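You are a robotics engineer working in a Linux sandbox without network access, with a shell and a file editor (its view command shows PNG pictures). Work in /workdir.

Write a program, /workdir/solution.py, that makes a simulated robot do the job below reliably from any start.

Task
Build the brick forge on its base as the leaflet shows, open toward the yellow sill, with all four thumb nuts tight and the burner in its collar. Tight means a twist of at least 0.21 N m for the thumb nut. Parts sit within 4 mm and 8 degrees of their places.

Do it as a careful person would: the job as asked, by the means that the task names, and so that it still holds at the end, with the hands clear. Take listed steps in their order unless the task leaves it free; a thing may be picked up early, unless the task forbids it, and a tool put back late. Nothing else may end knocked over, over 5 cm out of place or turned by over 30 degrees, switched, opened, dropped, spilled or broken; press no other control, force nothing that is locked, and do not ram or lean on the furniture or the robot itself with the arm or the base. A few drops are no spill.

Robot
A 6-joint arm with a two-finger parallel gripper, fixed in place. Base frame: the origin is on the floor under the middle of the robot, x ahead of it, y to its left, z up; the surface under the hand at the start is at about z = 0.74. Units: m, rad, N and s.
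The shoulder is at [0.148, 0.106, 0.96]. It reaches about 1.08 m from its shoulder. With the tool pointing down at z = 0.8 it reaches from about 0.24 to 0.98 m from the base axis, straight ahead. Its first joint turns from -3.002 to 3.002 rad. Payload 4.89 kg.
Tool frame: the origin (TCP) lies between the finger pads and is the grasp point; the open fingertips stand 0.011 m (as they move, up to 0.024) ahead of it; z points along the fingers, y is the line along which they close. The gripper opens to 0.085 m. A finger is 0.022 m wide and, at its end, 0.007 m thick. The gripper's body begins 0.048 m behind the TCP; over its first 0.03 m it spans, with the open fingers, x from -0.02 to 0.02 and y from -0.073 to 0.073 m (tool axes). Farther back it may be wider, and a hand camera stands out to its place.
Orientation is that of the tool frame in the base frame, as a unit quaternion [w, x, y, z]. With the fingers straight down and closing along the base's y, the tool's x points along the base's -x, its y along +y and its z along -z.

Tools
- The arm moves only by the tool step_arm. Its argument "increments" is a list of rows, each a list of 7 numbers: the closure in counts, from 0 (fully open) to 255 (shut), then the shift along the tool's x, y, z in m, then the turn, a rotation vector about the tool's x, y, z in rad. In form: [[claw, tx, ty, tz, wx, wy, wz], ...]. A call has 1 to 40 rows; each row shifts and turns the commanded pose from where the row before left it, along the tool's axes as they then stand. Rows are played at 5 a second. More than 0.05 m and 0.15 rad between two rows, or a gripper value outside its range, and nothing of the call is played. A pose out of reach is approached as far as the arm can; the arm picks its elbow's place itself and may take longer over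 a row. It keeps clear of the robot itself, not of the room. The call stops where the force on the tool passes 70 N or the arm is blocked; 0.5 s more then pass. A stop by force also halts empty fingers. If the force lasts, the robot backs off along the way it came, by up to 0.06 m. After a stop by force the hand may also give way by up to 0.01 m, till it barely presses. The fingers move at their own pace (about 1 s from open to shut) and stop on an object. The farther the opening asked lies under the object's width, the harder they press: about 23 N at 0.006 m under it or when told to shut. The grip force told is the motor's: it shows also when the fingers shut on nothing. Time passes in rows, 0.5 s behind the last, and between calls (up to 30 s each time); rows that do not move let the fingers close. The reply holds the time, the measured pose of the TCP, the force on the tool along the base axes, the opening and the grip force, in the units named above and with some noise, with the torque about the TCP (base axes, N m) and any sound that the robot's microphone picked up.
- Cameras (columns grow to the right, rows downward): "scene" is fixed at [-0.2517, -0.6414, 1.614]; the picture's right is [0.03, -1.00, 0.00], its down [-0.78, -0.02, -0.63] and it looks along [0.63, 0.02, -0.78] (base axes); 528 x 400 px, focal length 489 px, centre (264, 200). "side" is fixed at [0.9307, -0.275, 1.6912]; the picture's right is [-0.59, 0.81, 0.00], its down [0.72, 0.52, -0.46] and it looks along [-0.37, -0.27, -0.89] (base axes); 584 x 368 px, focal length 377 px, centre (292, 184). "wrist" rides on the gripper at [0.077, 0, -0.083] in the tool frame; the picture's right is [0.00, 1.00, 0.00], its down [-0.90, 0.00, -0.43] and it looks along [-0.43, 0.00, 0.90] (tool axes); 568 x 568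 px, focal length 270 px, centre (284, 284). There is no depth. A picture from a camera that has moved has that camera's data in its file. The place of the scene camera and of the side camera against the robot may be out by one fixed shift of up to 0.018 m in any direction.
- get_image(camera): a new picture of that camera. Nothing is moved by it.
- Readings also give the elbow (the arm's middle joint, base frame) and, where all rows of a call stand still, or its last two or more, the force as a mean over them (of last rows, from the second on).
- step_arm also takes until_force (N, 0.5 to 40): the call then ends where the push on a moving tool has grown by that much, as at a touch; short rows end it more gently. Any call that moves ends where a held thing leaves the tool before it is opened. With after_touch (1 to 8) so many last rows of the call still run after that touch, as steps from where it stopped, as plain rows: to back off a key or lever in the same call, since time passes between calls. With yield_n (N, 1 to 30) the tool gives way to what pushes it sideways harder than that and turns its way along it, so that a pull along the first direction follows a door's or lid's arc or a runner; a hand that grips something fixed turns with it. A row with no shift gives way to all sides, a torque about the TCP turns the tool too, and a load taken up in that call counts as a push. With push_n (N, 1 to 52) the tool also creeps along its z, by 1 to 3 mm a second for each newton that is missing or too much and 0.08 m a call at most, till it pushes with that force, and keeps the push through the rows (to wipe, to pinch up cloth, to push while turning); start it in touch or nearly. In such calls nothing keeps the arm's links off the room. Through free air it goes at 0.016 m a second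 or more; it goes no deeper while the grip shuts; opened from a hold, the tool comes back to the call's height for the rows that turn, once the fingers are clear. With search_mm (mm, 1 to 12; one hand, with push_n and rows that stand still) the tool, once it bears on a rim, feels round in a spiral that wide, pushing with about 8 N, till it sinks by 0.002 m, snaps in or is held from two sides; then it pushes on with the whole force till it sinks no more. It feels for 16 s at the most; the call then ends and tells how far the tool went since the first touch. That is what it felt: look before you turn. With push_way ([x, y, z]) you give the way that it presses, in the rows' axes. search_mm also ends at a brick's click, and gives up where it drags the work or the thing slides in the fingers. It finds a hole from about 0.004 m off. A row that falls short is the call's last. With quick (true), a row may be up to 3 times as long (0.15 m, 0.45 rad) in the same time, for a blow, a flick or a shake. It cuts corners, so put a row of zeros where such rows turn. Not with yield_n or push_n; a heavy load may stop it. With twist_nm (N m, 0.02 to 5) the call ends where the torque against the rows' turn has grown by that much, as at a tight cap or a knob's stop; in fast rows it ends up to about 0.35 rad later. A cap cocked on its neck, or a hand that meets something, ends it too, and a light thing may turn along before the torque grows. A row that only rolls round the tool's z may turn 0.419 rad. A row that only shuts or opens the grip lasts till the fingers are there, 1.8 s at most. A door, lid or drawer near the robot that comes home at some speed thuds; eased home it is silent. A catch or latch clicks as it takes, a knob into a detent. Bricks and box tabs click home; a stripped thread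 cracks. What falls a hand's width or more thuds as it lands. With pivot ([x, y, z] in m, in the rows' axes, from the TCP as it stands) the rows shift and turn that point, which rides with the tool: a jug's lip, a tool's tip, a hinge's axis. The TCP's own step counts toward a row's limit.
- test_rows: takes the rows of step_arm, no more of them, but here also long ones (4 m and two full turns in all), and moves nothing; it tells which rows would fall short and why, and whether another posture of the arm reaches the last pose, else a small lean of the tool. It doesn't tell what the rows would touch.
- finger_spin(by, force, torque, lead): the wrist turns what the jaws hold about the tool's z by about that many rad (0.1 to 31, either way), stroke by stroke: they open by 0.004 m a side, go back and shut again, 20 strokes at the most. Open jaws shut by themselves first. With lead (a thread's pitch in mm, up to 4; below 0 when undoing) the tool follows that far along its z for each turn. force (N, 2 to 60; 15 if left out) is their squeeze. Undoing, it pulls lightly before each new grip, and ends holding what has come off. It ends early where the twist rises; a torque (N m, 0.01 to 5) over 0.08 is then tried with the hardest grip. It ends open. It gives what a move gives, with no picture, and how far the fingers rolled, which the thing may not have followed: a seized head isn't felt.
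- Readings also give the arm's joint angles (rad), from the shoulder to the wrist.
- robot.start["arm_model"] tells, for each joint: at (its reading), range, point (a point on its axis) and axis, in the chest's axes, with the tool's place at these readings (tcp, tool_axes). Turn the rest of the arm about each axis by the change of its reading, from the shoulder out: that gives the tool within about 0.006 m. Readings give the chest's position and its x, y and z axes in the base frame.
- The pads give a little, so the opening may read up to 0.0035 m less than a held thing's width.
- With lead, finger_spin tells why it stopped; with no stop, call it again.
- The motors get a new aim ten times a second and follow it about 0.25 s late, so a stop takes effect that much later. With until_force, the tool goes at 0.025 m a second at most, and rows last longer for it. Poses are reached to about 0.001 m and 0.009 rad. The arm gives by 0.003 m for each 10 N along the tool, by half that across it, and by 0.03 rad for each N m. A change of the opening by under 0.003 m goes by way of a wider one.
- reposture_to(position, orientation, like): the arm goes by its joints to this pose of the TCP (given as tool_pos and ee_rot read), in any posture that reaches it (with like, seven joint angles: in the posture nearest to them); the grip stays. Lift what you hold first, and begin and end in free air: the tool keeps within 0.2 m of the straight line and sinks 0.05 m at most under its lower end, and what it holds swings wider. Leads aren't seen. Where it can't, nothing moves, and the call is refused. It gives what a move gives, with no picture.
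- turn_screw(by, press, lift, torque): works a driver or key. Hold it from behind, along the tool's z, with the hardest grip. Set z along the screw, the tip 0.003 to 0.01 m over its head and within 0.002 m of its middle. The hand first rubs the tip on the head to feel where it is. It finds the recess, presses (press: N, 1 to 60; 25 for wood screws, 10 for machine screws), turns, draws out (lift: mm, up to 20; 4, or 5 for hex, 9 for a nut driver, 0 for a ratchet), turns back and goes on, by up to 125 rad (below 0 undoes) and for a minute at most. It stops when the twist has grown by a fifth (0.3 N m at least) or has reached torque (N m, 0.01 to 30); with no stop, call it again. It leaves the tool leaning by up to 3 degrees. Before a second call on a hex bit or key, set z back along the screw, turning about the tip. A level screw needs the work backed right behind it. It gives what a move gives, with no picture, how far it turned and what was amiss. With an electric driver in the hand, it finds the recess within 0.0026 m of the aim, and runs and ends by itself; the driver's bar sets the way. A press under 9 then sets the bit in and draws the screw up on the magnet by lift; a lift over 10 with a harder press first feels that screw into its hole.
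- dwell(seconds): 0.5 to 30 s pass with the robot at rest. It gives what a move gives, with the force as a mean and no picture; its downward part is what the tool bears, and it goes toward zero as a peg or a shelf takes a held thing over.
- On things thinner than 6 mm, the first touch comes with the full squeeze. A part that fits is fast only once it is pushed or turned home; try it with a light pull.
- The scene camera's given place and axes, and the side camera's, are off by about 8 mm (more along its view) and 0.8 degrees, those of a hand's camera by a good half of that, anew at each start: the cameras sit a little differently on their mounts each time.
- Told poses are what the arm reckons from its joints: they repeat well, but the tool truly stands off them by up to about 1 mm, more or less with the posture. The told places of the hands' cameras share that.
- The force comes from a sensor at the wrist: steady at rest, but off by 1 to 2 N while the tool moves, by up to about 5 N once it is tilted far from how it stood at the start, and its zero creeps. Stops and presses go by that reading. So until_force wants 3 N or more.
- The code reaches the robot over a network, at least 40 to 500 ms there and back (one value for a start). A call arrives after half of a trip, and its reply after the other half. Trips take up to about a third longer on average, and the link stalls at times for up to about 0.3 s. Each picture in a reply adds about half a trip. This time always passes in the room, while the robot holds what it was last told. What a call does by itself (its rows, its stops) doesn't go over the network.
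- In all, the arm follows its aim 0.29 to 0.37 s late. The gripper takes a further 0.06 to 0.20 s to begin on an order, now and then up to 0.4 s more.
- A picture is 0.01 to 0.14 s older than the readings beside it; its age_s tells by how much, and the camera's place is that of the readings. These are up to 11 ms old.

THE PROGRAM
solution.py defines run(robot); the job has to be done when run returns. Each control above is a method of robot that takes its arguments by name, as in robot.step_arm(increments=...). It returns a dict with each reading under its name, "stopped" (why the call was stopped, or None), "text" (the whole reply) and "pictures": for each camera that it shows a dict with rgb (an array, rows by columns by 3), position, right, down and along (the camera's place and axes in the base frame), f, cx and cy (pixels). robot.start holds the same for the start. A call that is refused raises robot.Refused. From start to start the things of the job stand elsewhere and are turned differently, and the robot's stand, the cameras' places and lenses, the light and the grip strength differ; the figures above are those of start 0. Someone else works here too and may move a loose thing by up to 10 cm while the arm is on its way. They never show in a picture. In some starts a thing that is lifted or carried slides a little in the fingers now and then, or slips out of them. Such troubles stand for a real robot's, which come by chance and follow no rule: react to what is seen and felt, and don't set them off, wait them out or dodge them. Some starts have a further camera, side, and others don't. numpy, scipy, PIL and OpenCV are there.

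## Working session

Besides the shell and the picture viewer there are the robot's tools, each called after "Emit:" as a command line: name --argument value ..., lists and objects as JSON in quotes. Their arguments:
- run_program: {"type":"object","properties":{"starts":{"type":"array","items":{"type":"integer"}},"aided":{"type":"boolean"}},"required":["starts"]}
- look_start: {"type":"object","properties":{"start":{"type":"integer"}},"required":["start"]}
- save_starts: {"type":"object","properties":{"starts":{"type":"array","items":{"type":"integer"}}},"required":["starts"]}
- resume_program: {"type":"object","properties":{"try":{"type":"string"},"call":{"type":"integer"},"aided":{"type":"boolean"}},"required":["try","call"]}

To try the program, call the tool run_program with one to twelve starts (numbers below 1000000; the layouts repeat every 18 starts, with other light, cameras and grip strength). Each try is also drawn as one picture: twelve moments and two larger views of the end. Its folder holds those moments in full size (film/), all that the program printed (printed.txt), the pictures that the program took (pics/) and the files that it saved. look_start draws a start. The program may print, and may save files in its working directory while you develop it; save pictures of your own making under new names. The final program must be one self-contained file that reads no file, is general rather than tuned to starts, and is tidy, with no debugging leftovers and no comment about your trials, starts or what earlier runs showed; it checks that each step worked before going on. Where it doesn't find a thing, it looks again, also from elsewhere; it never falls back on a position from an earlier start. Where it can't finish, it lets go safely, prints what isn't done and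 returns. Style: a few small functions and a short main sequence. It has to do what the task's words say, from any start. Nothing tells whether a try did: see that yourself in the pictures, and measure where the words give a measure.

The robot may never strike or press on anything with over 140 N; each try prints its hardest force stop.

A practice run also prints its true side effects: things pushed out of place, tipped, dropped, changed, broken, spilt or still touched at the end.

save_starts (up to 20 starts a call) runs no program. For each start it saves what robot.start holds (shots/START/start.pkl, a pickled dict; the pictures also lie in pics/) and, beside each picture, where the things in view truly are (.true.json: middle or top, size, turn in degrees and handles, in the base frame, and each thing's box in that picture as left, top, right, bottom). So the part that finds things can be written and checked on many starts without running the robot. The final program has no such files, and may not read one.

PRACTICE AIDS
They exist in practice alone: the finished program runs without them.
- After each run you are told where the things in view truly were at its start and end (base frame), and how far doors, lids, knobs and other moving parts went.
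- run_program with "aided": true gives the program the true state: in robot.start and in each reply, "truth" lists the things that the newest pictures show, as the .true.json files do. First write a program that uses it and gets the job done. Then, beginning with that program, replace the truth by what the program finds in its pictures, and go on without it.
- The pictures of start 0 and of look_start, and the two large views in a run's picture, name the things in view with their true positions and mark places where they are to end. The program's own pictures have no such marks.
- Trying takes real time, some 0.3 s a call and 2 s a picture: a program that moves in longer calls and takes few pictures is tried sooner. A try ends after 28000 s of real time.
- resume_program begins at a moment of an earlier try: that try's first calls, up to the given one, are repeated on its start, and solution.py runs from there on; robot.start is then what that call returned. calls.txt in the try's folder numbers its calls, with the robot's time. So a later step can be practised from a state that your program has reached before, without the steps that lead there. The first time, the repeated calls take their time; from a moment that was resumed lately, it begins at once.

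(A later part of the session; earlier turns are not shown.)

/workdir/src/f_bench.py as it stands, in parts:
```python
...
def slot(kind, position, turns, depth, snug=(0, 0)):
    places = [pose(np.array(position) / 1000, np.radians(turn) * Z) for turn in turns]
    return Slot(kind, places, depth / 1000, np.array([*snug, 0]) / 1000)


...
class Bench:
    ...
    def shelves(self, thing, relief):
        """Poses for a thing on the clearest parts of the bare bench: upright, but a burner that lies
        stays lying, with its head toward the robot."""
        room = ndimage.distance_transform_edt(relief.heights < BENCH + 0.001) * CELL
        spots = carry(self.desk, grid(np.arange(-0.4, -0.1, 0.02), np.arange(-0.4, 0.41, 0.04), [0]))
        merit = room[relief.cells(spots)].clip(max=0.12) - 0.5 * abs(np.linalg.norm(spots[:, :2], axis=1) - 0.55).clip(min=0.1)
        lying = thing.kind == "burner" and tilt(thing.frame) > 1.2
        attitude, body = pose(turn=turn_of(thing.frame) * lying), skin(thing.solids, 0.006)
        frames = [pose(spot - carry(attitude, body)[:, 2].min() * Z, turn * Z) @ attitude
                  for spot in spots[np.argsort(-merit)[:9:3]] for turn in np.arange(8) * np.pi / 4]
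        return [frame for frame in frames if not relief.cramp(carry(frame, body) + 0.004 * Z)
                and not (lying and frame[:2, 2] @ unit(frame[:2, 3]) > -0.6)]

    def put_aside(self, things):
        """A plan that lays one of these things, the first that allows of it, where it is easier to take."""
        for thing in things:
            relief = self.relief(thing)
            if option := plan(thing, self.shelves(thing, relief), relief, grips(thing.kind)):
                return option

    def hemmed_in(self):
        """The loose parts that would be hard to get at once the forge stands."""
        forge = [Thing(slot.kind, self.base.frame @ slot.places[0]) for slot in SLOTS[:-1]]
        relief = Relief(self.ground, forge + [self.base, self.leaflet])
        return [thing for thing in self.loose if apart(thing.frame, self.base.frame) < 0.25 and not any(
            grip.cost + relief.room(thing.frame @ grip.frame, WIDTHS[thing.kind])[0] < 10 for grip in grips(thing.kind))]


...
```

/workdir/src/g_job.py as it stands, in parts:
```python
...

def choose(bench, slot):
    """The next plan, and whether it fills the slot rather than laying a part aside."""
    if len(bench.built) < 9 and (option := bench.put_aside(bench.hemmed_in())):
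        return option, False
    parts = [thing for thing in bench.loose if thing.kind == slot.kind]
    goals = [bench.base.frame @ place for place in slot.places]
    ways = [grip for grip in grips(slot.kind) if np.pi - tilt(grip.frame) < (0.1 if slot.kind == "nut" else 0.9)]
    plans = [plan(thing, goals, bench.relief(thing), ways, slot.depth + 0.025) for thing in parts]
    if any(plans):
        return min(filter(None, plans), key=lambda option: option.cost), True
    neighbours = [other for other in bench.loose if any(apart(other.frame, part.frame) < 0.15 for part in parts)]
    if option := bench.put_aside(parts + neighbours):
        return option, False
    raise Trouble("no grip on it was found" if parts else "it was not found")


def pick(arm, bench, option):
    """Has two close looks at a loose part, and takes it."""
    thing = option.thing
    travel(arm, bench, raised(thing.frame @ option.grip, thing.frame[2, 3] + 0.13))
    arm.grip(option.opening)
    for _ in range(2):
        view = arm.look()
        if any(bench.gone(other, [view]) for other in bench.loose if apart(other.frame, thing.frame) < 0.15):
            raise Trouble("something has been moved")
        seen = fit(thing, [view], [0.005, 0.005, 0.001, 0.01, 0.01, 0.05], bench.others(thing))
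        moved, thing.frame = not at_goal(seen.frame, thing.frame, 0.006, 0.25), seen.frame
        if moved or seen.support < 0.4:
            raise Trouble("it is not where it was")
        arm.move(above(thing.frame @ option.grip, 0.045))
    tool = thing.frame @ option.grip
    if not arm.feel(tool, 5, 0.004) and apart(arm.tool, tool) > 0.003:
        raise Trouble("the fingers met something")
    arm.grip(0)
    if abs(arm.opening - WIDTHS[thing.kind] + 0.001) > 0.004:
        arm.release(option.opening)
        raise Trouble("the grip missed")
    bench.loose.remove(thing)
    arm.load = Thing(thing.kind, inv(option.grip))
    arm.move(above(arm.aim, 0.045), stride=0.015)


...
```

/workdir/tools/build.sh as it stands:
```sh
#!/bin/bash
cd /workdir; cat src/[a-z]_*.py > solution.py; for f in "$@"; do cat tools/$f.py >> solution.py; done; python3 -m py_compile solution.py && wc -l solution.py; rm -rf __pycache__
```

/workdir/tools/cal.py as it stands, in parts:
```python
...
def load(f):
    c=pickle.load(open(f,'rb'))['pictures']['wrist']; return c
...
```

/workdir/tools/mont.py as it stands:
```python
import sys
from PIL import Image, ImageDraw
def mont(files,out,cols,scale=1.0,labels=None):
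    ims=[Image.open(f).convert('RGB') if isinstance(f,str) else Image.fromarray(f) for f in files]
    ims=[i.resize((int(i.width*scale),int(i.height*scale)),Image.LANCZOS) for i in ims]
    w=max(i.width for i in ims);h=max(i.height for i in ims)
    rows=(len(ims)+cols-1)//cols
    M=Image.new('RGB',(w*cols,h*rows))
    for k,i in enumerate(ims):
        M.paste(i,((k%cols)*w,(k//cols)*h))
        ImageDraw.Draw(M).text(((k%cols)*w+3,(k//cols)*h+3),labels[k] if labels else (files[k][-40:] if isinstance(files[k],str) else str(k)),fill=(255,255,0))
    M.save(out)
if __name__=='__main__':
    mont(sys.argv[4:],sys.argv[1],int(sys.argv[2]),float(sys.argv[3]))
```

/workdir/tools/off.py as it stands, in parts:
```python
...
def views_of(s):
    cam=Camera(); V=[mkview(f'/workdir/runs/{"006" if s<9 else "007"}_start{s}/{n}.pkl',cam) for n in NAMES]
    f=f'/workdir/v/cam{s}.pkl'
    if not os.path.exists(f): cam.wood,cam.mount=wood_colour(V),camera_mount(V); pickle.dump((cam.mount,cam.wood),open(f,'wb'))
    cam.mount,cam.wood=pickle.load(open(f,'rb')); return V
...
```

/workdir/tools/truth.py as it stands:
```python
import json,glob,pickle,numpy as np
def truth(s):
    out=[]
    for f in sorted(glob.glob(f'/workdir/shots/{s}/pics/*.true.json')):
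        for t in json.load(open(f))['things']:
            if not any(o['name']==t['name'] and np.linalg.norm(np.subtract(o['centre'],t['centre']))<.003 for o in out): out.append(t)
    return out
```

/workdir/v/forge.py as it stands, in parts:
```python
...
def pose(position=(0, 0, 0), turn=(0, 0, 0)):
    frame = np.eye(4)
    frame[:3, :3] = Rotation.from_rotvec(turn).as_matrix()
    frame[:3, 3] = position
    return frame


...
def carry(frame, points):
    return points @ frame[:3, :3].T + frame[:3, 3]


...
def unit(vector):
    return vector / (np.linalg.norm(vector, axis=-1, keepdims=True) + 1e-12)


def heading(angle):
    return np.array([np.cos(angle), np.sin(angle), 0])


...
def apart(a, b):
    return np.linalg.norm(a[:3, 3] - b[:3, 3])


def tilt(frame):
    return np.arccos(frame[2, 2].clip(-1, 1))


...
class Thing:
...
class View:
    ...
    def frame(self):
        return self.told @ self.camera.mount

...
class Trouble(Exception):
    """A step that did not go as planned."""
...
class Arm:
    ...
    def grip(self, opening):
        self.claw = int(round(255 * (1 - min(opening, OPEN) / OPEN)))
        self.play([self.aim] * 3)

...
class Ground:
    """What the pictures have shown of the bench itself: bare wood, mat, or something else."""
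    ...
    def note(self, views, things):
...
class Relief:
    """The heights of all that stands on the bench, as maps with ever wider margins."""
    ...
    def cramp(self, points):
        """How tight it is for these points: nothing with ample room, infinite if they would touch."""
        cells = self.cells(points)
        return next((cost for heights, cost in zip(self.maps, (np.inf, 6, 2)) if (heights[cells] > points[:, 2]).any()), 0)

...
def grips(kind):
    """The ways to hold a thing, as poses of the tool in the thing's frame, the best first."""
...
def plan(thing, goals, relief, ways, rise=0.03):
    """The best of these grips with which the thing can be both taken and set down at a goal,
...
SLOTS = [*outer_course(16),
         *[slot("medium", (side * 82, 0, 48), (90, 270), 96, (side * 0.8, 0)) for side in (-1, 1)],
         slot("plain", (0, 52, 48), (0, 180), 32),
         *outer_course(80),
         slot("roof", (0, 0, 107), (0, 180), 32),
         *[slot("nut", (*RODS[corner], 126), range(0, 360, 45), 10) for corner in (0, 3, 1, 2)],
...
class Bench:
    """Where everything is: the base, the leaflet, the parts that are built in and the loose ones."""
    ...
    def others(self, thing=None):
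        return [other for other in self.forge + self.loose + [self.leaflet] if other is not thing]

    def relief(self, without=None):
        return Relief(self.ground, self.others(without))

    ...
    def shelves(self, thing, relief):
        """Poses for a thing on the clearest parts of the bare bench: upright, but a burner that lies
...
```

View /workdir/v/g.png

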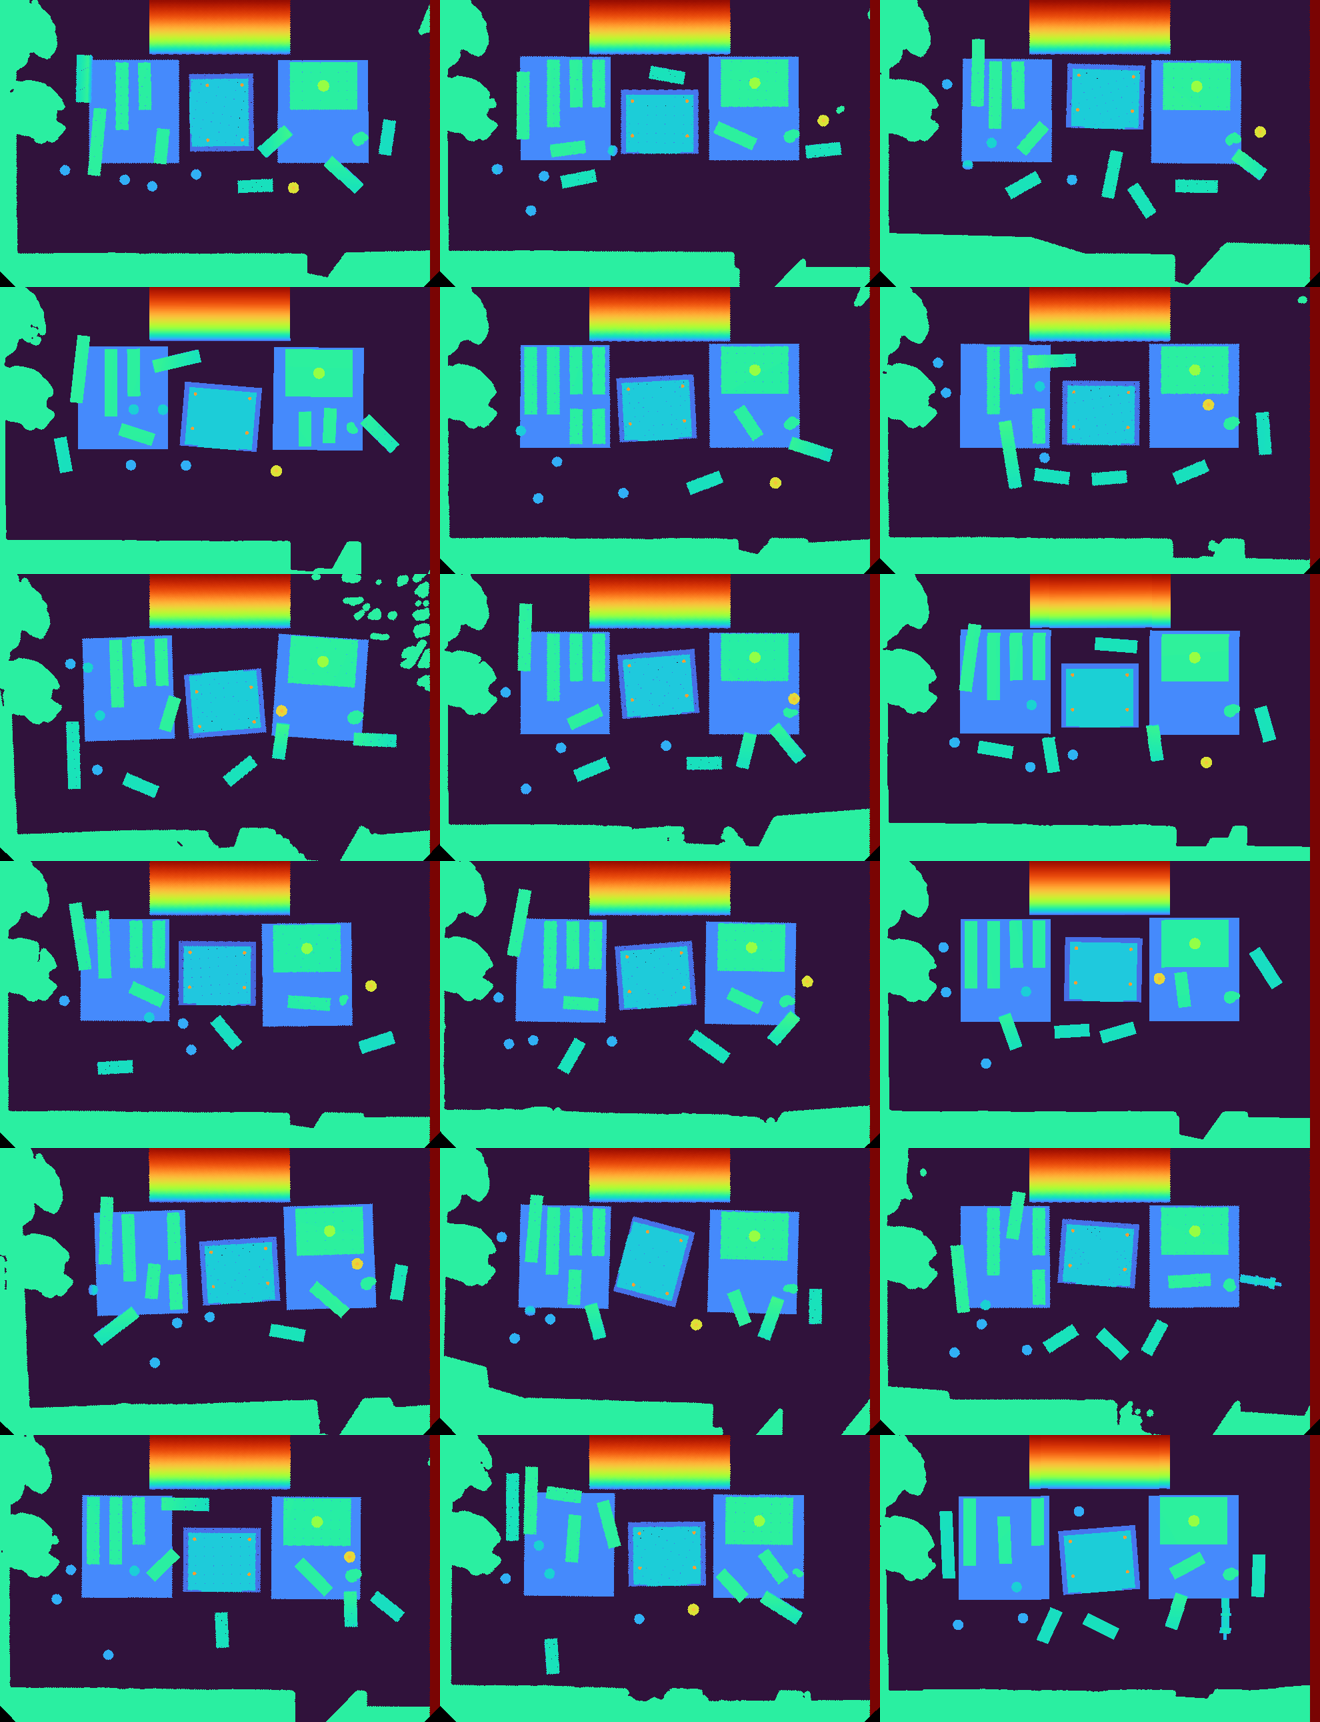

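```bash
cd /workdir/tools; cat > t15.py <<'EOF'
from off import *
s=14
old=pickle.load(open(f'/workdir/v/bench{s}.pkl','rb'))
bench=Bench(old.base,old.leaflet); bench.loose=old.loose; bench.ground.note(views_of(s)[:7],bench.others())
bench.loose=[t for t in bench.loose if t.kind=='burner']; bench.built=[Thing(sl.kind,sl.places[0]) for sl in SLOTS[:-1]]
t=bench.loose[0]; R=bench.relief(t); sl=SLOTS[-1]; goals=[bench.base.frame@p for p in sl.places]; ways=[g for g in grips('burner') if np.pi-tilt(g.frame)<.9]
for f in bench.shelves(t,R): print(f[:3,3],f[:3,2],bool(plan(Thing('burner',f),goals,R,ways,.07)))
for r in (.45,.55,.65,.75):
    out=[]
    for a in range(0,360,30):
        p=r*heading(-1.35)+[0,0,.756]; f=pose(p,(np.radians(a)-1.35)*Z)@pose(turn=np.pi/2*Y); o=plan(Thing('burner',f),goals,Relief(Ground(bench.desk),bench.forge),ways,.07); out.append(f'{a}:'+(f'{o.cost:.0f}' if o else '-'))
    print(r,out)
EOF
python3 t15.py
```

```text
[ 0.0116 -0.4857  0.7564] [ 0.1521  0.9883 -0.0092] False
[ 0.0116 -0.4857  0.7564] [-0.5913  0.8064 -0.0092] True
[ 0.0399 -0.514   0.7564] [ 0.1521  0.9883 -0.0092] False
[ 0.0399 -0.514   0.7564] [-0.5913  0.8064 -0.0092] True
[ 0.0258 -0.4999  0.7564] [ 0.1521  0.9883 -0.0092] False
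[ 0.0258 -0.4999  0.7564] [-0.5913  0.8064 -0.0092] True
0.45 ['0:20', '30:20', '60:20', '90:20', '120:21', '150:-', '180:-', '210:-', '240:20', '270:20', '300:20', '330:20']
0.55 ['0:20', '30:20', '60:22', '90:20', '120:21', '150:22', '180:21', '210:20', '240:20', '270:20', '300:20', '330:20']
0.65 ['0:20', '30:20', '60:20', '90:22', '120:21', '150:22', '180:21', '210:21', '240:20', '270:20', '300:20', '330:20']
0.75 ['0:-', '30:-', '60:20', '90:22', '120:22', '150:21', '180:21', '210:21', '240:20', '270:20', '300:20', '330:-']
```

```bash
cd /workdir; python3 - <<'EOF'
def sub(f,a,b):
    s=open(f).read(); assert s.count(a)==1,(f,a,s.count(a)); open(f,'w').write(s.replace(a,b))
F='src/f_bench.py'
sub(F,'''        """Poses for a thing on the clearest parts of the bare bench: upright, but a burner that lies
        stays lying, with its head toward the robot."""''','''        """Poses for a thing on the clearest parts of the bare bench: upright, but a burner that lies stays lying."""''')
sub(F,'''        return [frame for frame in frames if not relief.cramp(carry(frame, body) + 0.004 * Z)
                and not (lying and frame[:2, 2] @ unit(frame[:2, 3]) > -0.6)]

    def put_aside(self, things):
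        """A plan that lays one of these things, the first that allows of it, where it is easier to take."""
        for thing in things:
            relief = self.relief(thing)
            if option := plan(thing, self.shelves(thing, relief), relief, grips(thing.kind)):
                return option
''','''        return [frame for frame in frames if not relief.cramp(carry(frame, body) + 0.004 * Z)]

    def filling(self, slot, thing, relief):
        """The best plan that takes this thing into the slot; a nut is to be held along its axis."""
        ways = [grip for grip in grips(slot.kind) if np.pi - tilt(grip.frame) < (0.1 if slot.kind == "nut" else 0.9)]
        return plan(thing, [self.base.frame @ place for place in slot.places], relief, ways, slot.depth + 0.025)

    def put_aside(self, things, slot=None):
        """A plan that lays one of these things in the clear, so that it can go on from there into the slot."""
        for thing in things:
            relief = self.relief(thing)
            goals = [goal for goal in self.shelves(thing, relief)
                     if not slot or self.filling(slot, Thing(thing.kind, goal), relief)]
            if goals and (option := plan(thing, goals, relief, grips(thing.kind))):
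                return option
''')
G='src/g_job.py'
s=open(G).read(); i=s.index('def choose('); j=s.index('def pick(')
s=s[:i]+'''def choose(bench, slot):
    """The next plan, and whether it fills the slot rather than laying a part aside."""
    if len(bench.built) < 9 and (option := bench.put_aside(bench.hemmed_in())):
        return option, False
    parts = [thing for thing in bench.loose if thing.kind == slot.kind]
    if options := list(filter(None, (bench.filling(slot, part, bench.relief(part)) for part in parts))):
        return min(options, key=lambda option: option.cost), True
    busy = [part.frame for part in parts] + [bench.base.frame @ slot.places[0]]
    in_the_way = [thing for thing in bench.loose if any(0 < apart(thing.frame, frame) < 0.15 for frame in busy)]
    if parts and (option := bench.put_aside(parts, slot) or bench.put_aside(in_the_way)):
        return option, False
    raise Trouble("no grip on it was found" if parts else "it was not found")


'''+s[j:]
open(G,'w').write(s)
EOF
cd tools; python3 t14.py 14 2 12 6 1; cd ..; echo "SKIP_SPIN=True" > tools/nospin.py; tools/build.sh debug nospin
```

```text
14 11 lon7/10,10 sho4 sho5 med1 med2 pla1 lon1 sho1 sho1 roo0 nut0 nut0 nut0 nut0 STAGE bur18 bur20/51,40
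2 7 lon16/10,10 sho5 sho5 med1 med1 pla1 lon1 sho1 sho1 roo2/10,10 nut0 nut0 nut0 STAGE nut7/34,20 nut0 bur5/21,20
12 8 lon8/10,10 sho4 sho4 med1 med1 pla1 lon1 sho1 sho3/9,10 roo5/20,20 nut0 nut0 nut0 STAGE nut10/32,20 nut0 bur2/11,10
6 8 lon8/10,10 sho5 sho5 med1 med1 pla1 lon1 sho1 sho9/10,10 roo2/10,10 nut0 nut0 nut0 STAGE nut2/10,10 nut0 bur0
1 7 STAGE sho1 STAGE nut23/21,40 lon8/10,10 sho5 sho5 med2 med1 pla1 lon1 sho1 sho7/20,20 roo5/20,20 nut0 nut0 nut0 nut1/18,0 bur10/31,30
1231 solution.py
```

Emit:
run_program --starts '[18,19,20,21]' --aided true

```text
start 18: the program ran to its end; ended at 792 s after 420 calls; force stops 0; side effects: none; picture: runs/017_start18/film.png
truly, at the start (base frame, m): forge base middle [0.523, -0.642, 0.816], turned 136.0 degrees; long brick middle [0.769, -0.466, 0.765], turned -45.0 degrees; short brick middle [0.119, -0.941, 0.756], turned 127.0 degrees; short brick middle [0.348, -0.695, 0.764], turned 86.0 degrees; medium brick middle [0.886, -0.423, 0.762], turned -46.0 degrees; medium brick middle [0.742, -0.535, 0.765], turned -44.0 degrees; plain brick middle [0.133, -0.769, 0.761], turned 3.0 degrees; long brick middle [0.725, -0.316, 0.765], turned -50.0 degrees; short brick middle [0.296, -0.558, 0.756], turned 48.0 degrees; short brick middle [0.578, -0.444, 0.765], turned 129.0 degrees; forge roof middle [0.363, -0.915, 0.785], turned -135.0 degrees; gas burner middle [0.211, -0.635, 0.801], turned 51.0 degrees; thumb nut middle [0.445, -0.457, 0.748], turned -46.0 degrees; thumb nut middle [0.733, -0.188, 0.748], turned -23.0 degrees; thumb nut middle [0.586, -0.294, 0.748], turned 7.0 degrees; thumb nut middle [0.514, -0.339, 0.748], turned -165.0 degrees
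truly, at the end (base frame, m): forge base middle [0.523, -0.642, 0.816], turned 136.0 degrees; long brick middle [0.48, -0.686, 0.78], turned -44.0 degrees; short brick middle [0.119, -0.941, 0.756], turned 127.0 degrees; short brick middle [0.588, -0.693, 0.78], turned -134.0 degrees; medium brick middle [0.886, -0.423, 0.762], turned -46.0 degrees; medium brick middle [0.575, -0.707, 0.812], turned -134.0 degrees; plain brick middle [0.133, -0.769, 0.761], turned 3.0 degrees; long brick middle [0.725, -0.316, 0.765], turned -50.0 degrees; short brick middle [0.47, -0.579, 0.78], turned -135.0 degrees; short brick middle [0.578, -0.444, 0.765], turned 129.0 degrees; forge roof middle [0.363, -0.915, 0.785], turned -135.0 degrees; gas burner middle [0.211, -0.635, 0.801], turned 51.0 degrees; thumb nut middle [0.445, -0.457, 0.748], turned -46.0 degrees; thumb nut middle [0.733, -0.188, 0.748], turned -23.0 degrees; thumb nut middle [0.586, -0.294, 0.748], turned 7.0 degrees; thumb nut middle [0.514, -0.339, 0.748], turned -165.0 degrees
s found
medium: no grip on it was found
   base True [-0.1 -0.1 -0. ][-0. 0. -0.] 0.82  err[ 0.4 -0.1 -1. ] tilt 0/0
  built_in None
  found []
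  TROUBLE in choose 635s#344 no grip on it was found
medium: no grip on it was found
   base True [0.1 0. -0. ][-0. 0. 0.] 0.81  err[ 0.5 -0.1 -1. ] tilt 0/0
  built_in None
  found []
  TROUBLE in choose 650s#351 no grip on it was found
medium: no grip on it was found
   base True [-0.2 0.2 -0. ][-0. 0. -0.] 0.82  err[ 0.3  0.1 -1. ] tilt 0/0
  built_in None
  found []
4 medium 665s#358 ASIDE nut [ 445. -456.  748.] cost 0.0 lean 1,0 open 46,46
  gone nut [ 445. -456.  748.]
  TROUBLE in pick 672s#361 something has been moved
medium: something has been moved
   base True [0.3 0. -0. ][-0. 0. -0.] 0.84  err[ 0.5  0.1 -1. ] tilt 0/0
  built_in None
  found []
4 medium 685s#368 ASIDE nut [ 445. -456.  748.] cost 0.0 lean 1,0 open 46,46
  gone nut [ 445. -456.  748.]
  TROUBLE in pick 692s#371 something has been moved
medium: something has been moved
   base True [-0.3 0.1 -0. ][-0. -0.  0.1] 0.84  err[ 0.2  0.2 -1. ] tilt 0/0
  built_in None
  found []
4 medium 705s#378 ASIDE nut [ 445. -456.  748.] cost 0.0 lean 1,0 open 46,46
  gone nut [ 445. -456.  748.]
  TROUBLE in pick 712s#381 something has been moved
medium: something has been moved
   base True [0.1 -0.1 -0. ][-0. -0. 0.] 0.85  err[ 0.3  0.1 -1. ] tilt 0/0
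  built_in None
  found []
4 medium 726s#388 ASIDE nut [ 445. -456.  748.] cost 0.0 lean 1,0 open 46,46
  gone nut [ 445. -456.  748.]
  TROUBLE in pick 733s#391 something has been moved
medium: something has been moved
   base True [0.1 0.1 -0. ][-0. -0. -0.] 0.84  err[ 0.4  0.2 -1. ] tilt 0/0
  built_in None
  found []
4 medium 746s#398 ASIDE nut [ 445. -456.  748.] cost 0.0 lean 1,0 open 46,46
  gone nut [ 445. -456.  748.]
  TROUBLE in pick 753s#401 something has been moved
medium: something has been moved
   base True [-0.1 0.1 -0. ][-0. -0. 0.] 0.81  err[ 0.3  0.3 -1. ] tilt 0/0
  built_in None
  found []
4 medium 766s#408 ASIDE nut [ 445. -456.  748.] cost 0.0 lean 1,0 open 46,46
  gone nut [ 445. -456.  748.]
  TROUBLE in pick 773s#411 something has been moved
medium: something has been moved
   base True [-0. -0.1 -0. ][-0. 0. 0.] 0.82  err[ 0.3  0.2 -1. ] tilt 0/0
  built_in None
  found []
  TROUBLE in build_in 786s#418 the medium could not be built in
Stopped: the medium could not be built in.  Not built in: medium, plain, long, short, short, roof, nut, nut, nut, nut, burner.
real 973 cpu 103

start 19: the program ran to its end; ended at 978 s after 530 calls; force stops 0; side effects: none; picture: runs/017_start19/film.png
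truly, at the start (base frame, m): forge base middle [0.447, -0.667, 0.816], turned -135.0 degrees; long brick middle [0.733, -0.501, 0.765], turned -45.0 degrees; short brick middle [0.53, -0.781, 0.756], turned 35.0 degrees; short brick middle [0.04, -0.953, 0.756], turned -129.0 degrees; medium brick middle [0.658, -0.619, 0.765], turned -45.0 degrees; medium brick middle [0.706, -0.571, 0.765], turned -44.0 degrees; plain brick middle [0.257, -0.798, 0.765], turned 21.0 degrees; long brick middle [0.772, -0.412, 0.765], turned -45.0 degrees; short brick middle [0.499, -0.374, 0.756], turned 56.0 degrees; short brick middle [0.585, -0.415, 0.765], turned -128.0 degrees; forge roof middle [0.328, -0.95, 0.785], turned -135.0 degrees; gas burner middle [0.103, -1.017, 0.801], turned 170.0 degrees; thumb nut middle [0.578, -0.306, 0.748], turned -149.0 degrees; thumb nut middle [0.487, -0.505, 0.753], turned -15.0 degrees; thumb nut middle [0.691, -0.223, 0.748], turned 130.0 degrees; thumb nut middle [0.532, -0.206, 0.748], turned -135.0 degrees
truly, at the end (base frame, m): forge base middle [0.447, -0.667, 0.816], turned -135.0 degrees; long brick middle [0.491, -0.711, 0.78], turned -135.0 degrees; short brick middle [0.499, -0.602, 0.844], turned -45.0 degrees; short brick middle [0.384, -0.719, 0.844], turned -45.0 degrees; medium brick middle [0.396, -0.732, 0.812], turned -45.0 degrees; medium brick middle [0.513, -0.615, 0.812], turned -45.0 degrees; plain brick middle [0.492, -0.711, 0.812], turned 45.0 degrees; long brick middle [0.491, -0.711, 0.844], turned -135.0 degrees; short brick middle [0.383, -0.718, 0.78], turned -45.0 degrees; short brick middle [0.5, -0.603, 0.78], turned -45.0 degrees; forge roof middle [0.454, -0.673, 0.886], turned -135.0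 degrees; gas burner middle [0.454, -0.673, 0.927], turned -161.0 degrees; thumb nut middle [0.433, -0.768, 0.897], turned 79.0 degrees; thumb nut middle [0.549, -0.652, 0.897], turned -2.0 degrees; thumb nut middle [0.36, -0.695, 0.897], turned 5.0 degrees; thumb nut middle [0.475, -0.579, 0.897], turned 94.0 degrees

  built_in ('[-0.1 0.1 7.6][0.2 -0.7 0. ]', np.float64(0.74), ' err[-0.2  0.   0.9] tilt 1/0')
12 nut 841s#458 direct [ 578. -307.  749.] cost 0.1 lean 2,0 open 46,46
  picked 859s#467 0.029 21.1
   load 864s#469 [2. -0.2 -1.3][-0.8 3.1 -0. ] 0.79 z 927.6  err[-0.1 -0.3  0.6] tilt 3/1
   base True [0.1 0. -0. ][0. -0. 0.] 0.62  err[-0.3 -0.   0.2] tilt 0/0
   load 866s#471 [-0.3 -0.  0. ][0. -0.5 -0.2] 0.90 z 908.7  err[-0.2 -0.8  0.7] tilt 0/2
   base False [0. 0. 0.][0. 0. 0.] 0.62  err[-0.3 -0.   0.2] tilt 0/0
   touch 874s#475 4 [0.1 -0.6 4.6]
   touch 876s#476 6 [0. 0. 4.6]
   touch 881s#478 4 [-0.4 0.8 -3. ]
  start_nut True [-0.3 0.2 7.5][-0.3 -0. -86.4]
   base True [1.5 1.2 -0. ][0. 0. 0.1] 0.56  err[1.2 1.2 0.2] tilt 0/0
  built_in ('[-1.1 -1.2 8.3][-0.4 -1.  0. ]', np.float64(0.83), ' err[-0.   0.2  1.6] tilt 1/0')
13 nut 884s#481 direct [ 533. -206.  749.] cost 0.2 lean 3,0 open 46,46
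  picked 904s#490 0.029 20.9
   load 908s#492 [1.6 -0.3 -0.8][0.5 2. -0. ] 0.95 z 926.2  err[-0.1 -1.1  0.2] tilt 2/2
   base True [-1.3 -1.1 -0. ][-0. -0. -0.1] 0.92  err[-0.1  0.   0.2] tilt 0/0
   load 910s#494 [0.3 0. -0.1][0.2 0.4 -0. ] 1.00 z 908.8  err[-0.2 -1.  -0.2] tilt 0/1
   base True [-0.1 0.1 -0. ][-0. -0.  0.1] 0.78  err[-0.2  0.2  0.2] tilt 0/0
   touch 918s#498 4 [-0. -0.6 4.1]
   touch 920s#499 6 [0. 0. 4.2]
   touch 925s#501 4 [-0.5 0.8 -2.9]
  start_nut True [-0.6 0.3 7.2][0.3  0.1 -85.9]
   base True [-0.1 -0.2 0. ][0. -0. -0.] 0.75  err[-0.2 -0.   0.2] tilt 0/0
  built_in ('[-0.4 0.5 7.6][0.2 -0.9 0. ]', np.float64(0.76), ' err[-0.4  0.2  0.8] tilt 1/0')
14 burner 928s#504 direct [  102. -1017.   802.] cost 9.7 lean 31,30 open 48,48
  picked 947s#513 0.0315 21.4
   load 951s#515 [-0.1 0.1 0. ][-0.4 0.5 0.2] 0.68 z 997.0  err[ 0.4 -1.6  0. ] tilt 0/1
   base False [0. 0. 0.][-0. 0. -0.] 0.75  err[-0.2 -0.   0.2] tilt 0/0
   load 954s#517 [-0.4 -0.1 0.3][-0. -0.1 0. ] 0.68 z 980.4  err[ 0.4 -1.1  0.4] tilt 0/0
   base False [0. 0. 0.][-0. 0. -0.] 0.75  err[-0.2 -0.   0.2] tilt 0/0
   load 960s#521 [-0. -0. -0.1][0.1 -0.6 -0. ] 0.62 z 960.9  err[ 0.7 -1.3  0.9] tilt 1/1
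   touch 969s#524 5 [-0.5 -0.2 3.7]
   load 969s#525 [-0.4 -0.1 -0.4][-0. -1.4 -0. ] 0.53 z 928.5  err[-0.5 -1.2  0.5] tilt 1/1
  slide_in True [-0.3 -0.2 0.2][-1.1 -1. -0. ]
   base False [0. 0. 0.][-0. 0. -0.] 0.75  err[-0.2 -0.   0.2] tilt 0/0
  built_in ('[0.8 -1.6 -1.4][-0.7 -0.2 0. ]', np.float64(0.75), ' err[ 0.6 -2.7 -0.2] tilt 1/0')
The forge is built.
real 1464 cpu 85

start 20: the program ran to its end; ended at 928 s after 502 calls; force stops 0; side effects: none; picture: runs/017_start20/film.png
truly, at the start (base frame, m): forge base middle [0.463, -0.698, 0.816], turned -136.0 degrees; long brick middle [0.698, -0.466, 0.765], turned -45.0 degrees; short brick middle [0.016, -0.863, 0.762], turned 9.0 degrees; short brick middle [0.164, -0.558, 0.756], turned 168.0 degrees; medium brick middle [0.282, -0.55, 0.756], turned 124.0 degrees; medium brick middle [0.671, -0.535, 0.765], turned -44.0 degrees; plain brick middle [0.08, -0.705, 0.756], turned -136.0 degrees; long brick middle [0.782, -0.475, 0.765], turned -46.0 degrees; short brick middle [0.527, -0.455, 0.765], turned -86.0 degrees; short brick middle [0.446, -0.337, 0.756], turned -105.0 degrees; forge roof middle [0.293, -0.915, 0.785], turned -135.0 degrees; gas burner middle [0.062, -0.955, 0.801], turned 106.0 degrees; thumb nut middle [0.822, -0.385, 0.748], turned 130.0 degrees; thumb nut middle [0.604, -0.358, 0.757], turned 89.0 degrees; thumb nut middle [0.608, -0.262, 0.753], turned -151.0 degrees; thumb nut middle [0.356, -0.452, 0.748], turned -161.0 degrees
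truly, at the end (base frame, m): forge base middle [0.463, -0.698, 0.816], turned -136.0 degrees; long brick middle [0.507, -0.743, 0.78], turned -136.0 degrees; short brick middle [-0.036, -0.813, 0.756], turned 20.0 degrees; short brick middle [0.516, -0.636, 0.844], turned -46.0 degrees; medium brick middle [0.411, -0.763, 0.812], turned 134.0 degrees; medium brick middle [0.53, -0.648, 0.812], turned -46.0 degrees; plain brick middle [0.507, -0.742, 0.812], turned -136.0 degrees; long brick middle [0.507, -0.743, 0.844], turned -136.0 degrees; short brick middle [0.516, -0.635, 0.78], turned -46.0 degrees; short brick middle [0.399, -0.75, 0.78], turned -46.0 degrees; forge roof middle [0.47, -0.706, 0.886], turned -136.0 degrees; gas burner middle [0.062, -0.955, 0.801], turned 106.0 degrees; thumb nut middle [0.565, -0.686, 0.897], turned 0.0 degrees; thumb nut middle [0.375, -0.725, 0.897], turned -43.0 degrees; thumb nut middle [0.608, -0.263, 0.753], turned -150.0 degrees; thumb nut middle [0.356, -0.452, 0.748], turned -161.0 degrees
] 0.65  err[0.6 0.3 0.3] tilt 0/0
  built_in None
  found []
12 nut 762s#420 direct [ 357. -452.  749.] cost 0.2 lean 5,0 open 46,46
  gone nut [ 357. -452.  749.]
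  TROUBLE in pick 769s#423 something has been moved
nut: something has been moved
   base True [-0.1 -0.1 -0. ][-0. -0. -0.2] 0.69  err[0.4 0.2 0.3] tilt 0/0
  built_in None
  found []
12 nut 782s#430 direct [ 357. -452.  749.] cost 0.2 lean 5,0 open 46,46
  gone nut [ 357. -452.  749.]
  TROUBLE in pick 789s#433 something has been moved
nut: something has been moved
   base True [-0.  0.2 -0. ][-0. -0.  0.1] 0.67  err[0.4 0.4 0.3] tilt 0/0
  built_in None
  found []
12 nut 802s#440 direct [ 357. -452.  749.] cost 0.2 lean 5,0 open 46,46
  gone nut [ 357. -452.  749.]
  TROUBLE in pick 809s#443 something has been moved
nut: something has been moved
   base True [0.1 -0.1 0. ][-0. -0. -0.] 0.70  err[0.5 0.3 0.3] tilt 0/0
  built_in None
  found []
12 nut 822s#450 direct [ 357. -452.  749.] cost 0.2 lean 5,0 open 46,46
  gone nut [ 357. -452.  749.]
  TROUBLE in pick 829s#453 something has been moved
nut: something has been moved
   base True [-0.1 0.2 -0. ][-0. -0. -0.] 0.71  err[0.5 0.5 0.3] tilt 0/0
  built_in None
  found []
12 nut 842s#460 direct [ 357. -452.  749.] cost 0.2 lean 5,0 open 46,46
  gone nut [ 357. -452.  749.]
  TROUBLE in pick 849s#463 something has been moved
nut: something has been moved
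   base True [-0. -0.1 -0. ][-0. -0. 0.] 0.70  err[0.5 0.4 0.3] tilt 0/0
  built_in None
  found []
12 nut 862s#470 direct [ 357. -452.  749.] cost 0.2 lean 5,0 open 46,46
  gone nut [ 357. -452.  749.]
  TROUBLE in pick 869s#473 something has been moved
nut: something has been moved
   base True [0.  0.2 -0. ][-0. -0.  0.1] 0.67  err[0.5 0.6 0.3] tilt 0/0
  built_in None
  found []
12 nut 883s#480 direct [ 357. -452.  749.] cost 0.2 lean 5,0 open 46,46
  gone nut [ 357. -452.  749.]
  TROUBLE in pick 889s#483 something has been moved
nut: something has been moved
   base True [0.1 -0.2 -0. ][-0. 0. 0.] 0.68  err[0.6 0.4 0.3] tilt 0/0
  built_in None
  found []
12 nut 903s#490 direct [ 357. -452.  749.] cost 0.2 lean 5,0 open 46,46
  gone nut [ 357. -452.  749.]
  TROUBLE in pick 909s#493 something has been moved
nut: something has been moved
   base True [-0.3 0.1 -0. ][-0. -0. -0.2] 0.70  err[0.3 0.6 0.3] tilt 0/0
  built_in None
  found []
  TROUBLE in build_in 923s#500 the nut could not be built in
Stopped: the nut could not be built in.  Not built in: nut, nut, burner.
real 1225 cpu 70

start 21: the program ran to its end; ended at 1097 s after 623 calls; force stops 0; side effects: none; picture: runs/017_start21/film.png
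truly, at the start (base frame, m): forge base middle [0.62, -0.065, 0.816], turned -95.0 degrees; long brick middle [0.723, 0.264, 0.765], turned 0.0 degrees; short brick middle [0.584, -0.318, 0.765], turned 0.0 degrees; short brick middle [0.594, -0.392, 0.765], turned 177.0 degrees; medium brick middle [0.787, 0.068, 0.763], turned 103.0 degrees; medium brick middle [0.753, 0.196, 0.765], turned 1.0 degrees; plain brick middle [0.569, -0.542, 0.761], turned -135.0 degrees; long brick middle [0.763, 0.357, 0.765], turned 173.0 degrees; short brick middle [0.567, 0.187, 0.765], turned 72.0 degrees; short brick middle [0.506, 0.407, 0.756], turned -170.0 degrees; forge roof middle [0.751, -0.36, 0.785], turned -91.0 degrees; gas burner middle [0.458, -0.232, 0.801], turned 76.0 degrees; thumb nut middle [0.642, 0.196, 0.757], turned 135.0 degrees; thumb nut middle [0.474, 0.039, 0.748], turned 164.0 degrees; thumb nut middle [0.641, 0.108, 0.757], turned 142.0 degrees; thumb nut middle [0.475, 0.204, 0.748], turned -130.0 degrees
truly, at the end (base frame, m): forge base middle [0.62, -0.065, 0.816], turned -95.0 degrees; long brick middle [0.682, -0.07, 0.78], turned -94.0 degrees; short brick middle [0.618, 0.018, 0.78], turned -5.0 degrees; short brick middle [0.618, 0.018, 0.844], turned -5.0 degrees; medium brick middle [0.622, -0.148, 0.812], turned 175.0 degrees; medium brick middle [0.636, 0.016, 0.812], turned -4.0 degrees; plain brick middle [0.681, -0.07, 0.812], turned -95.0 degrees; long brick middle [0.682, -0.071, 0.844], turned 86.0 degrees; short brick middle [0.604, -0.146, 0.78], turned -4.0 degrees; short brick middle [0.605, -0.146, 0.844], turned -5.0 degrees; forge roof middle [0.628, -0.065, 0.886], turned -95.0 degrees; gas burner middle [0.628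, -0.066, 0.927], turned 89.0 degrees; thumb nut middle [0.688, 0.012, 0.897], turned 44.0 degrees; thumb nut middle [0.571, -0.143, 0.897], turned 29.0 degrees; thumb nut middle [0.585, 0.02, 0.897], turned 92.0 degrees; thumb nut middle [0.675, -0.152, 0.897], turned 46.0 degrees
 0.2 lean 6,0 open 46,46
  picked 982s#556 0.03 26.7
   load 987s#558 [0.7 0.1 1. ][0. 6. -0.] 0.92 z 924.7  err[ 1.6 -0.5 -1.3] tilt 6/5
   base True [-0.3 0.1 -0. ][0.  0. -0.1] 0.47  err[-0.6 -0.  -0.2] tilt 0/0
   load 989s#560 [0.3 0.2 -0.2][-1.4 0.2 0.1] 0.91 z 908.3  err[ 1.7 -0.3 -1.7] tilt 1/1
   base False [0. 0. 0.][0. 0. 0.] 0.47  err[-0.6 -0.  -0.2] tilt 0/0
   touch 996s#564 4 [0.6 -0.3 3.7]
   touch 998s#565 6 [0. 0. 3.2]
   touch 1003s#567 4 [-0.7 -0.3 -2.9]
  start_nut True [0. -0.6 6.2][-0.5 -0.4 -86. ]
   base True [0.4 -0.2 -0. ][0.  0. -0.4] 0.68  err[-0.1 -0.1 -0.2] tilt 0/0
  built_in ('[0.5 0.1 7.4][1.1 -0.4 0. ]', np.float64(0.85), ' err[-0.3 -0.2  0.2] tilt 1/0')
13 nut 1007s#570 direct [642. 109. 757.] cost 0.5 lean 5,0 open 46,46
  picked 1022s#579 0.0295 26.7
   load 1026s#581 [-0.4 0.5 -0.3][0.4 1.3 0. ] 0.94 z 925.5  err[ 1.  -0.5 -1.5] tilt 1/0
   base True [-0.2 0.7 -0. ][0. -0.  0.4] 0.77  err[-0.4  0.5 -0.2] tilt 0/0
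   load 1028s#583 [0. -0.4 -0.3][-0.3 -0.1 0. ] 0.94 z 908.5  err[ 1.3 -0.2 -1.5] tilt 0/1
   base True [0. 0. -0.][0. -0.  0.1] 0.79  err[-0.3  0.5 -0.2] tilt 0/0
   touch 1035s#587 4 [0.8 -0.2 6.4]
   touch 1037s#588 6 [0.3 -0.3 4. ]
   touch 1042s#590 4 [-1. -0.7 -3.1]
  start_nut True [0.1 -1.4 6.8][-0.1  0.2 -85.4]
   base True [1.1 -0.8 0. ][0. -0.  0.2] 0.55  err[ 0.8 -0.3 -0.2] tilt 0/0
  built_in ('[-0.6 -0.6 6. ][0.2 -0.4 -0. ]', np.float64(0.84), ' err[-0.3 -0.9 -1.3] tilt 0/0')
14 burner 1046s#593 direct [ 457. -231.  801.] cost 0.1 lean 0,0 open 48,48
  picked 1062s#602 0.0321 26.8
   load 1066s#604 [0.4 0.2 0.4][-0.1 0.2 -0. ] 0.58 z 997.6  err[ 1.5  0.2 -2.4] tilt 0/0
   base True [-1.3 0.9 0. ][0.  0. -0.3] 0.97  err[-0.4  0.7 -0.2] tilt 0/0
   load 1068s#606 [-0.2 -0. -0.4][0.  0.1 -0. ] 0.63 z 981.0  err[ 1.4 -0.2 -2. ] tilt 0/0
   base True [-0.2 -0.3 0. ][0. 0. -0.] 0.99  err[-0.6  0.4 -0.2] tilt 0/0
   load 1074s#610 [-0.5 0.1 0.4][-0.2 -1. -0. ] 0.52 z 961.0  err[ 1.9 -0.4 -2. ] tilt 2/1
   touch 1082s#613 5 [-0.2 0.3 12.7]
   load 1082s#614 [2.3 -0.2 -1. ][0.2 1. -0. ] 0.53 z 937.6  err[-1.1  0.6 -0.4] tilt 1/1
   touch 1088s#617 5 [-0.3 -0.4 2.9]
   load 1088s#618 [-1.5 0.5 1. ][-0.2 0.5 -0. ] 0.53 z 925.6  err[ 1.5  0.2 -1.4] tilt 0/0
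  slide_in True [0.8 -0.5 -2.2][0.2 0.1 -0.4]
   base True [-0.2 0.1 0. ][-0. 0. 0.] 0.99  err[-0.8  0.5 -0.2] tilt 0/0
  built_in ('[1.1 -0.7 -3.3][-0.4 -0.9 0. ]', np.float64(0.75), ' err[ 2.2 -0.  -2.6] tilt 1/0')
The forge is built.
real 1761 cpu 93
```

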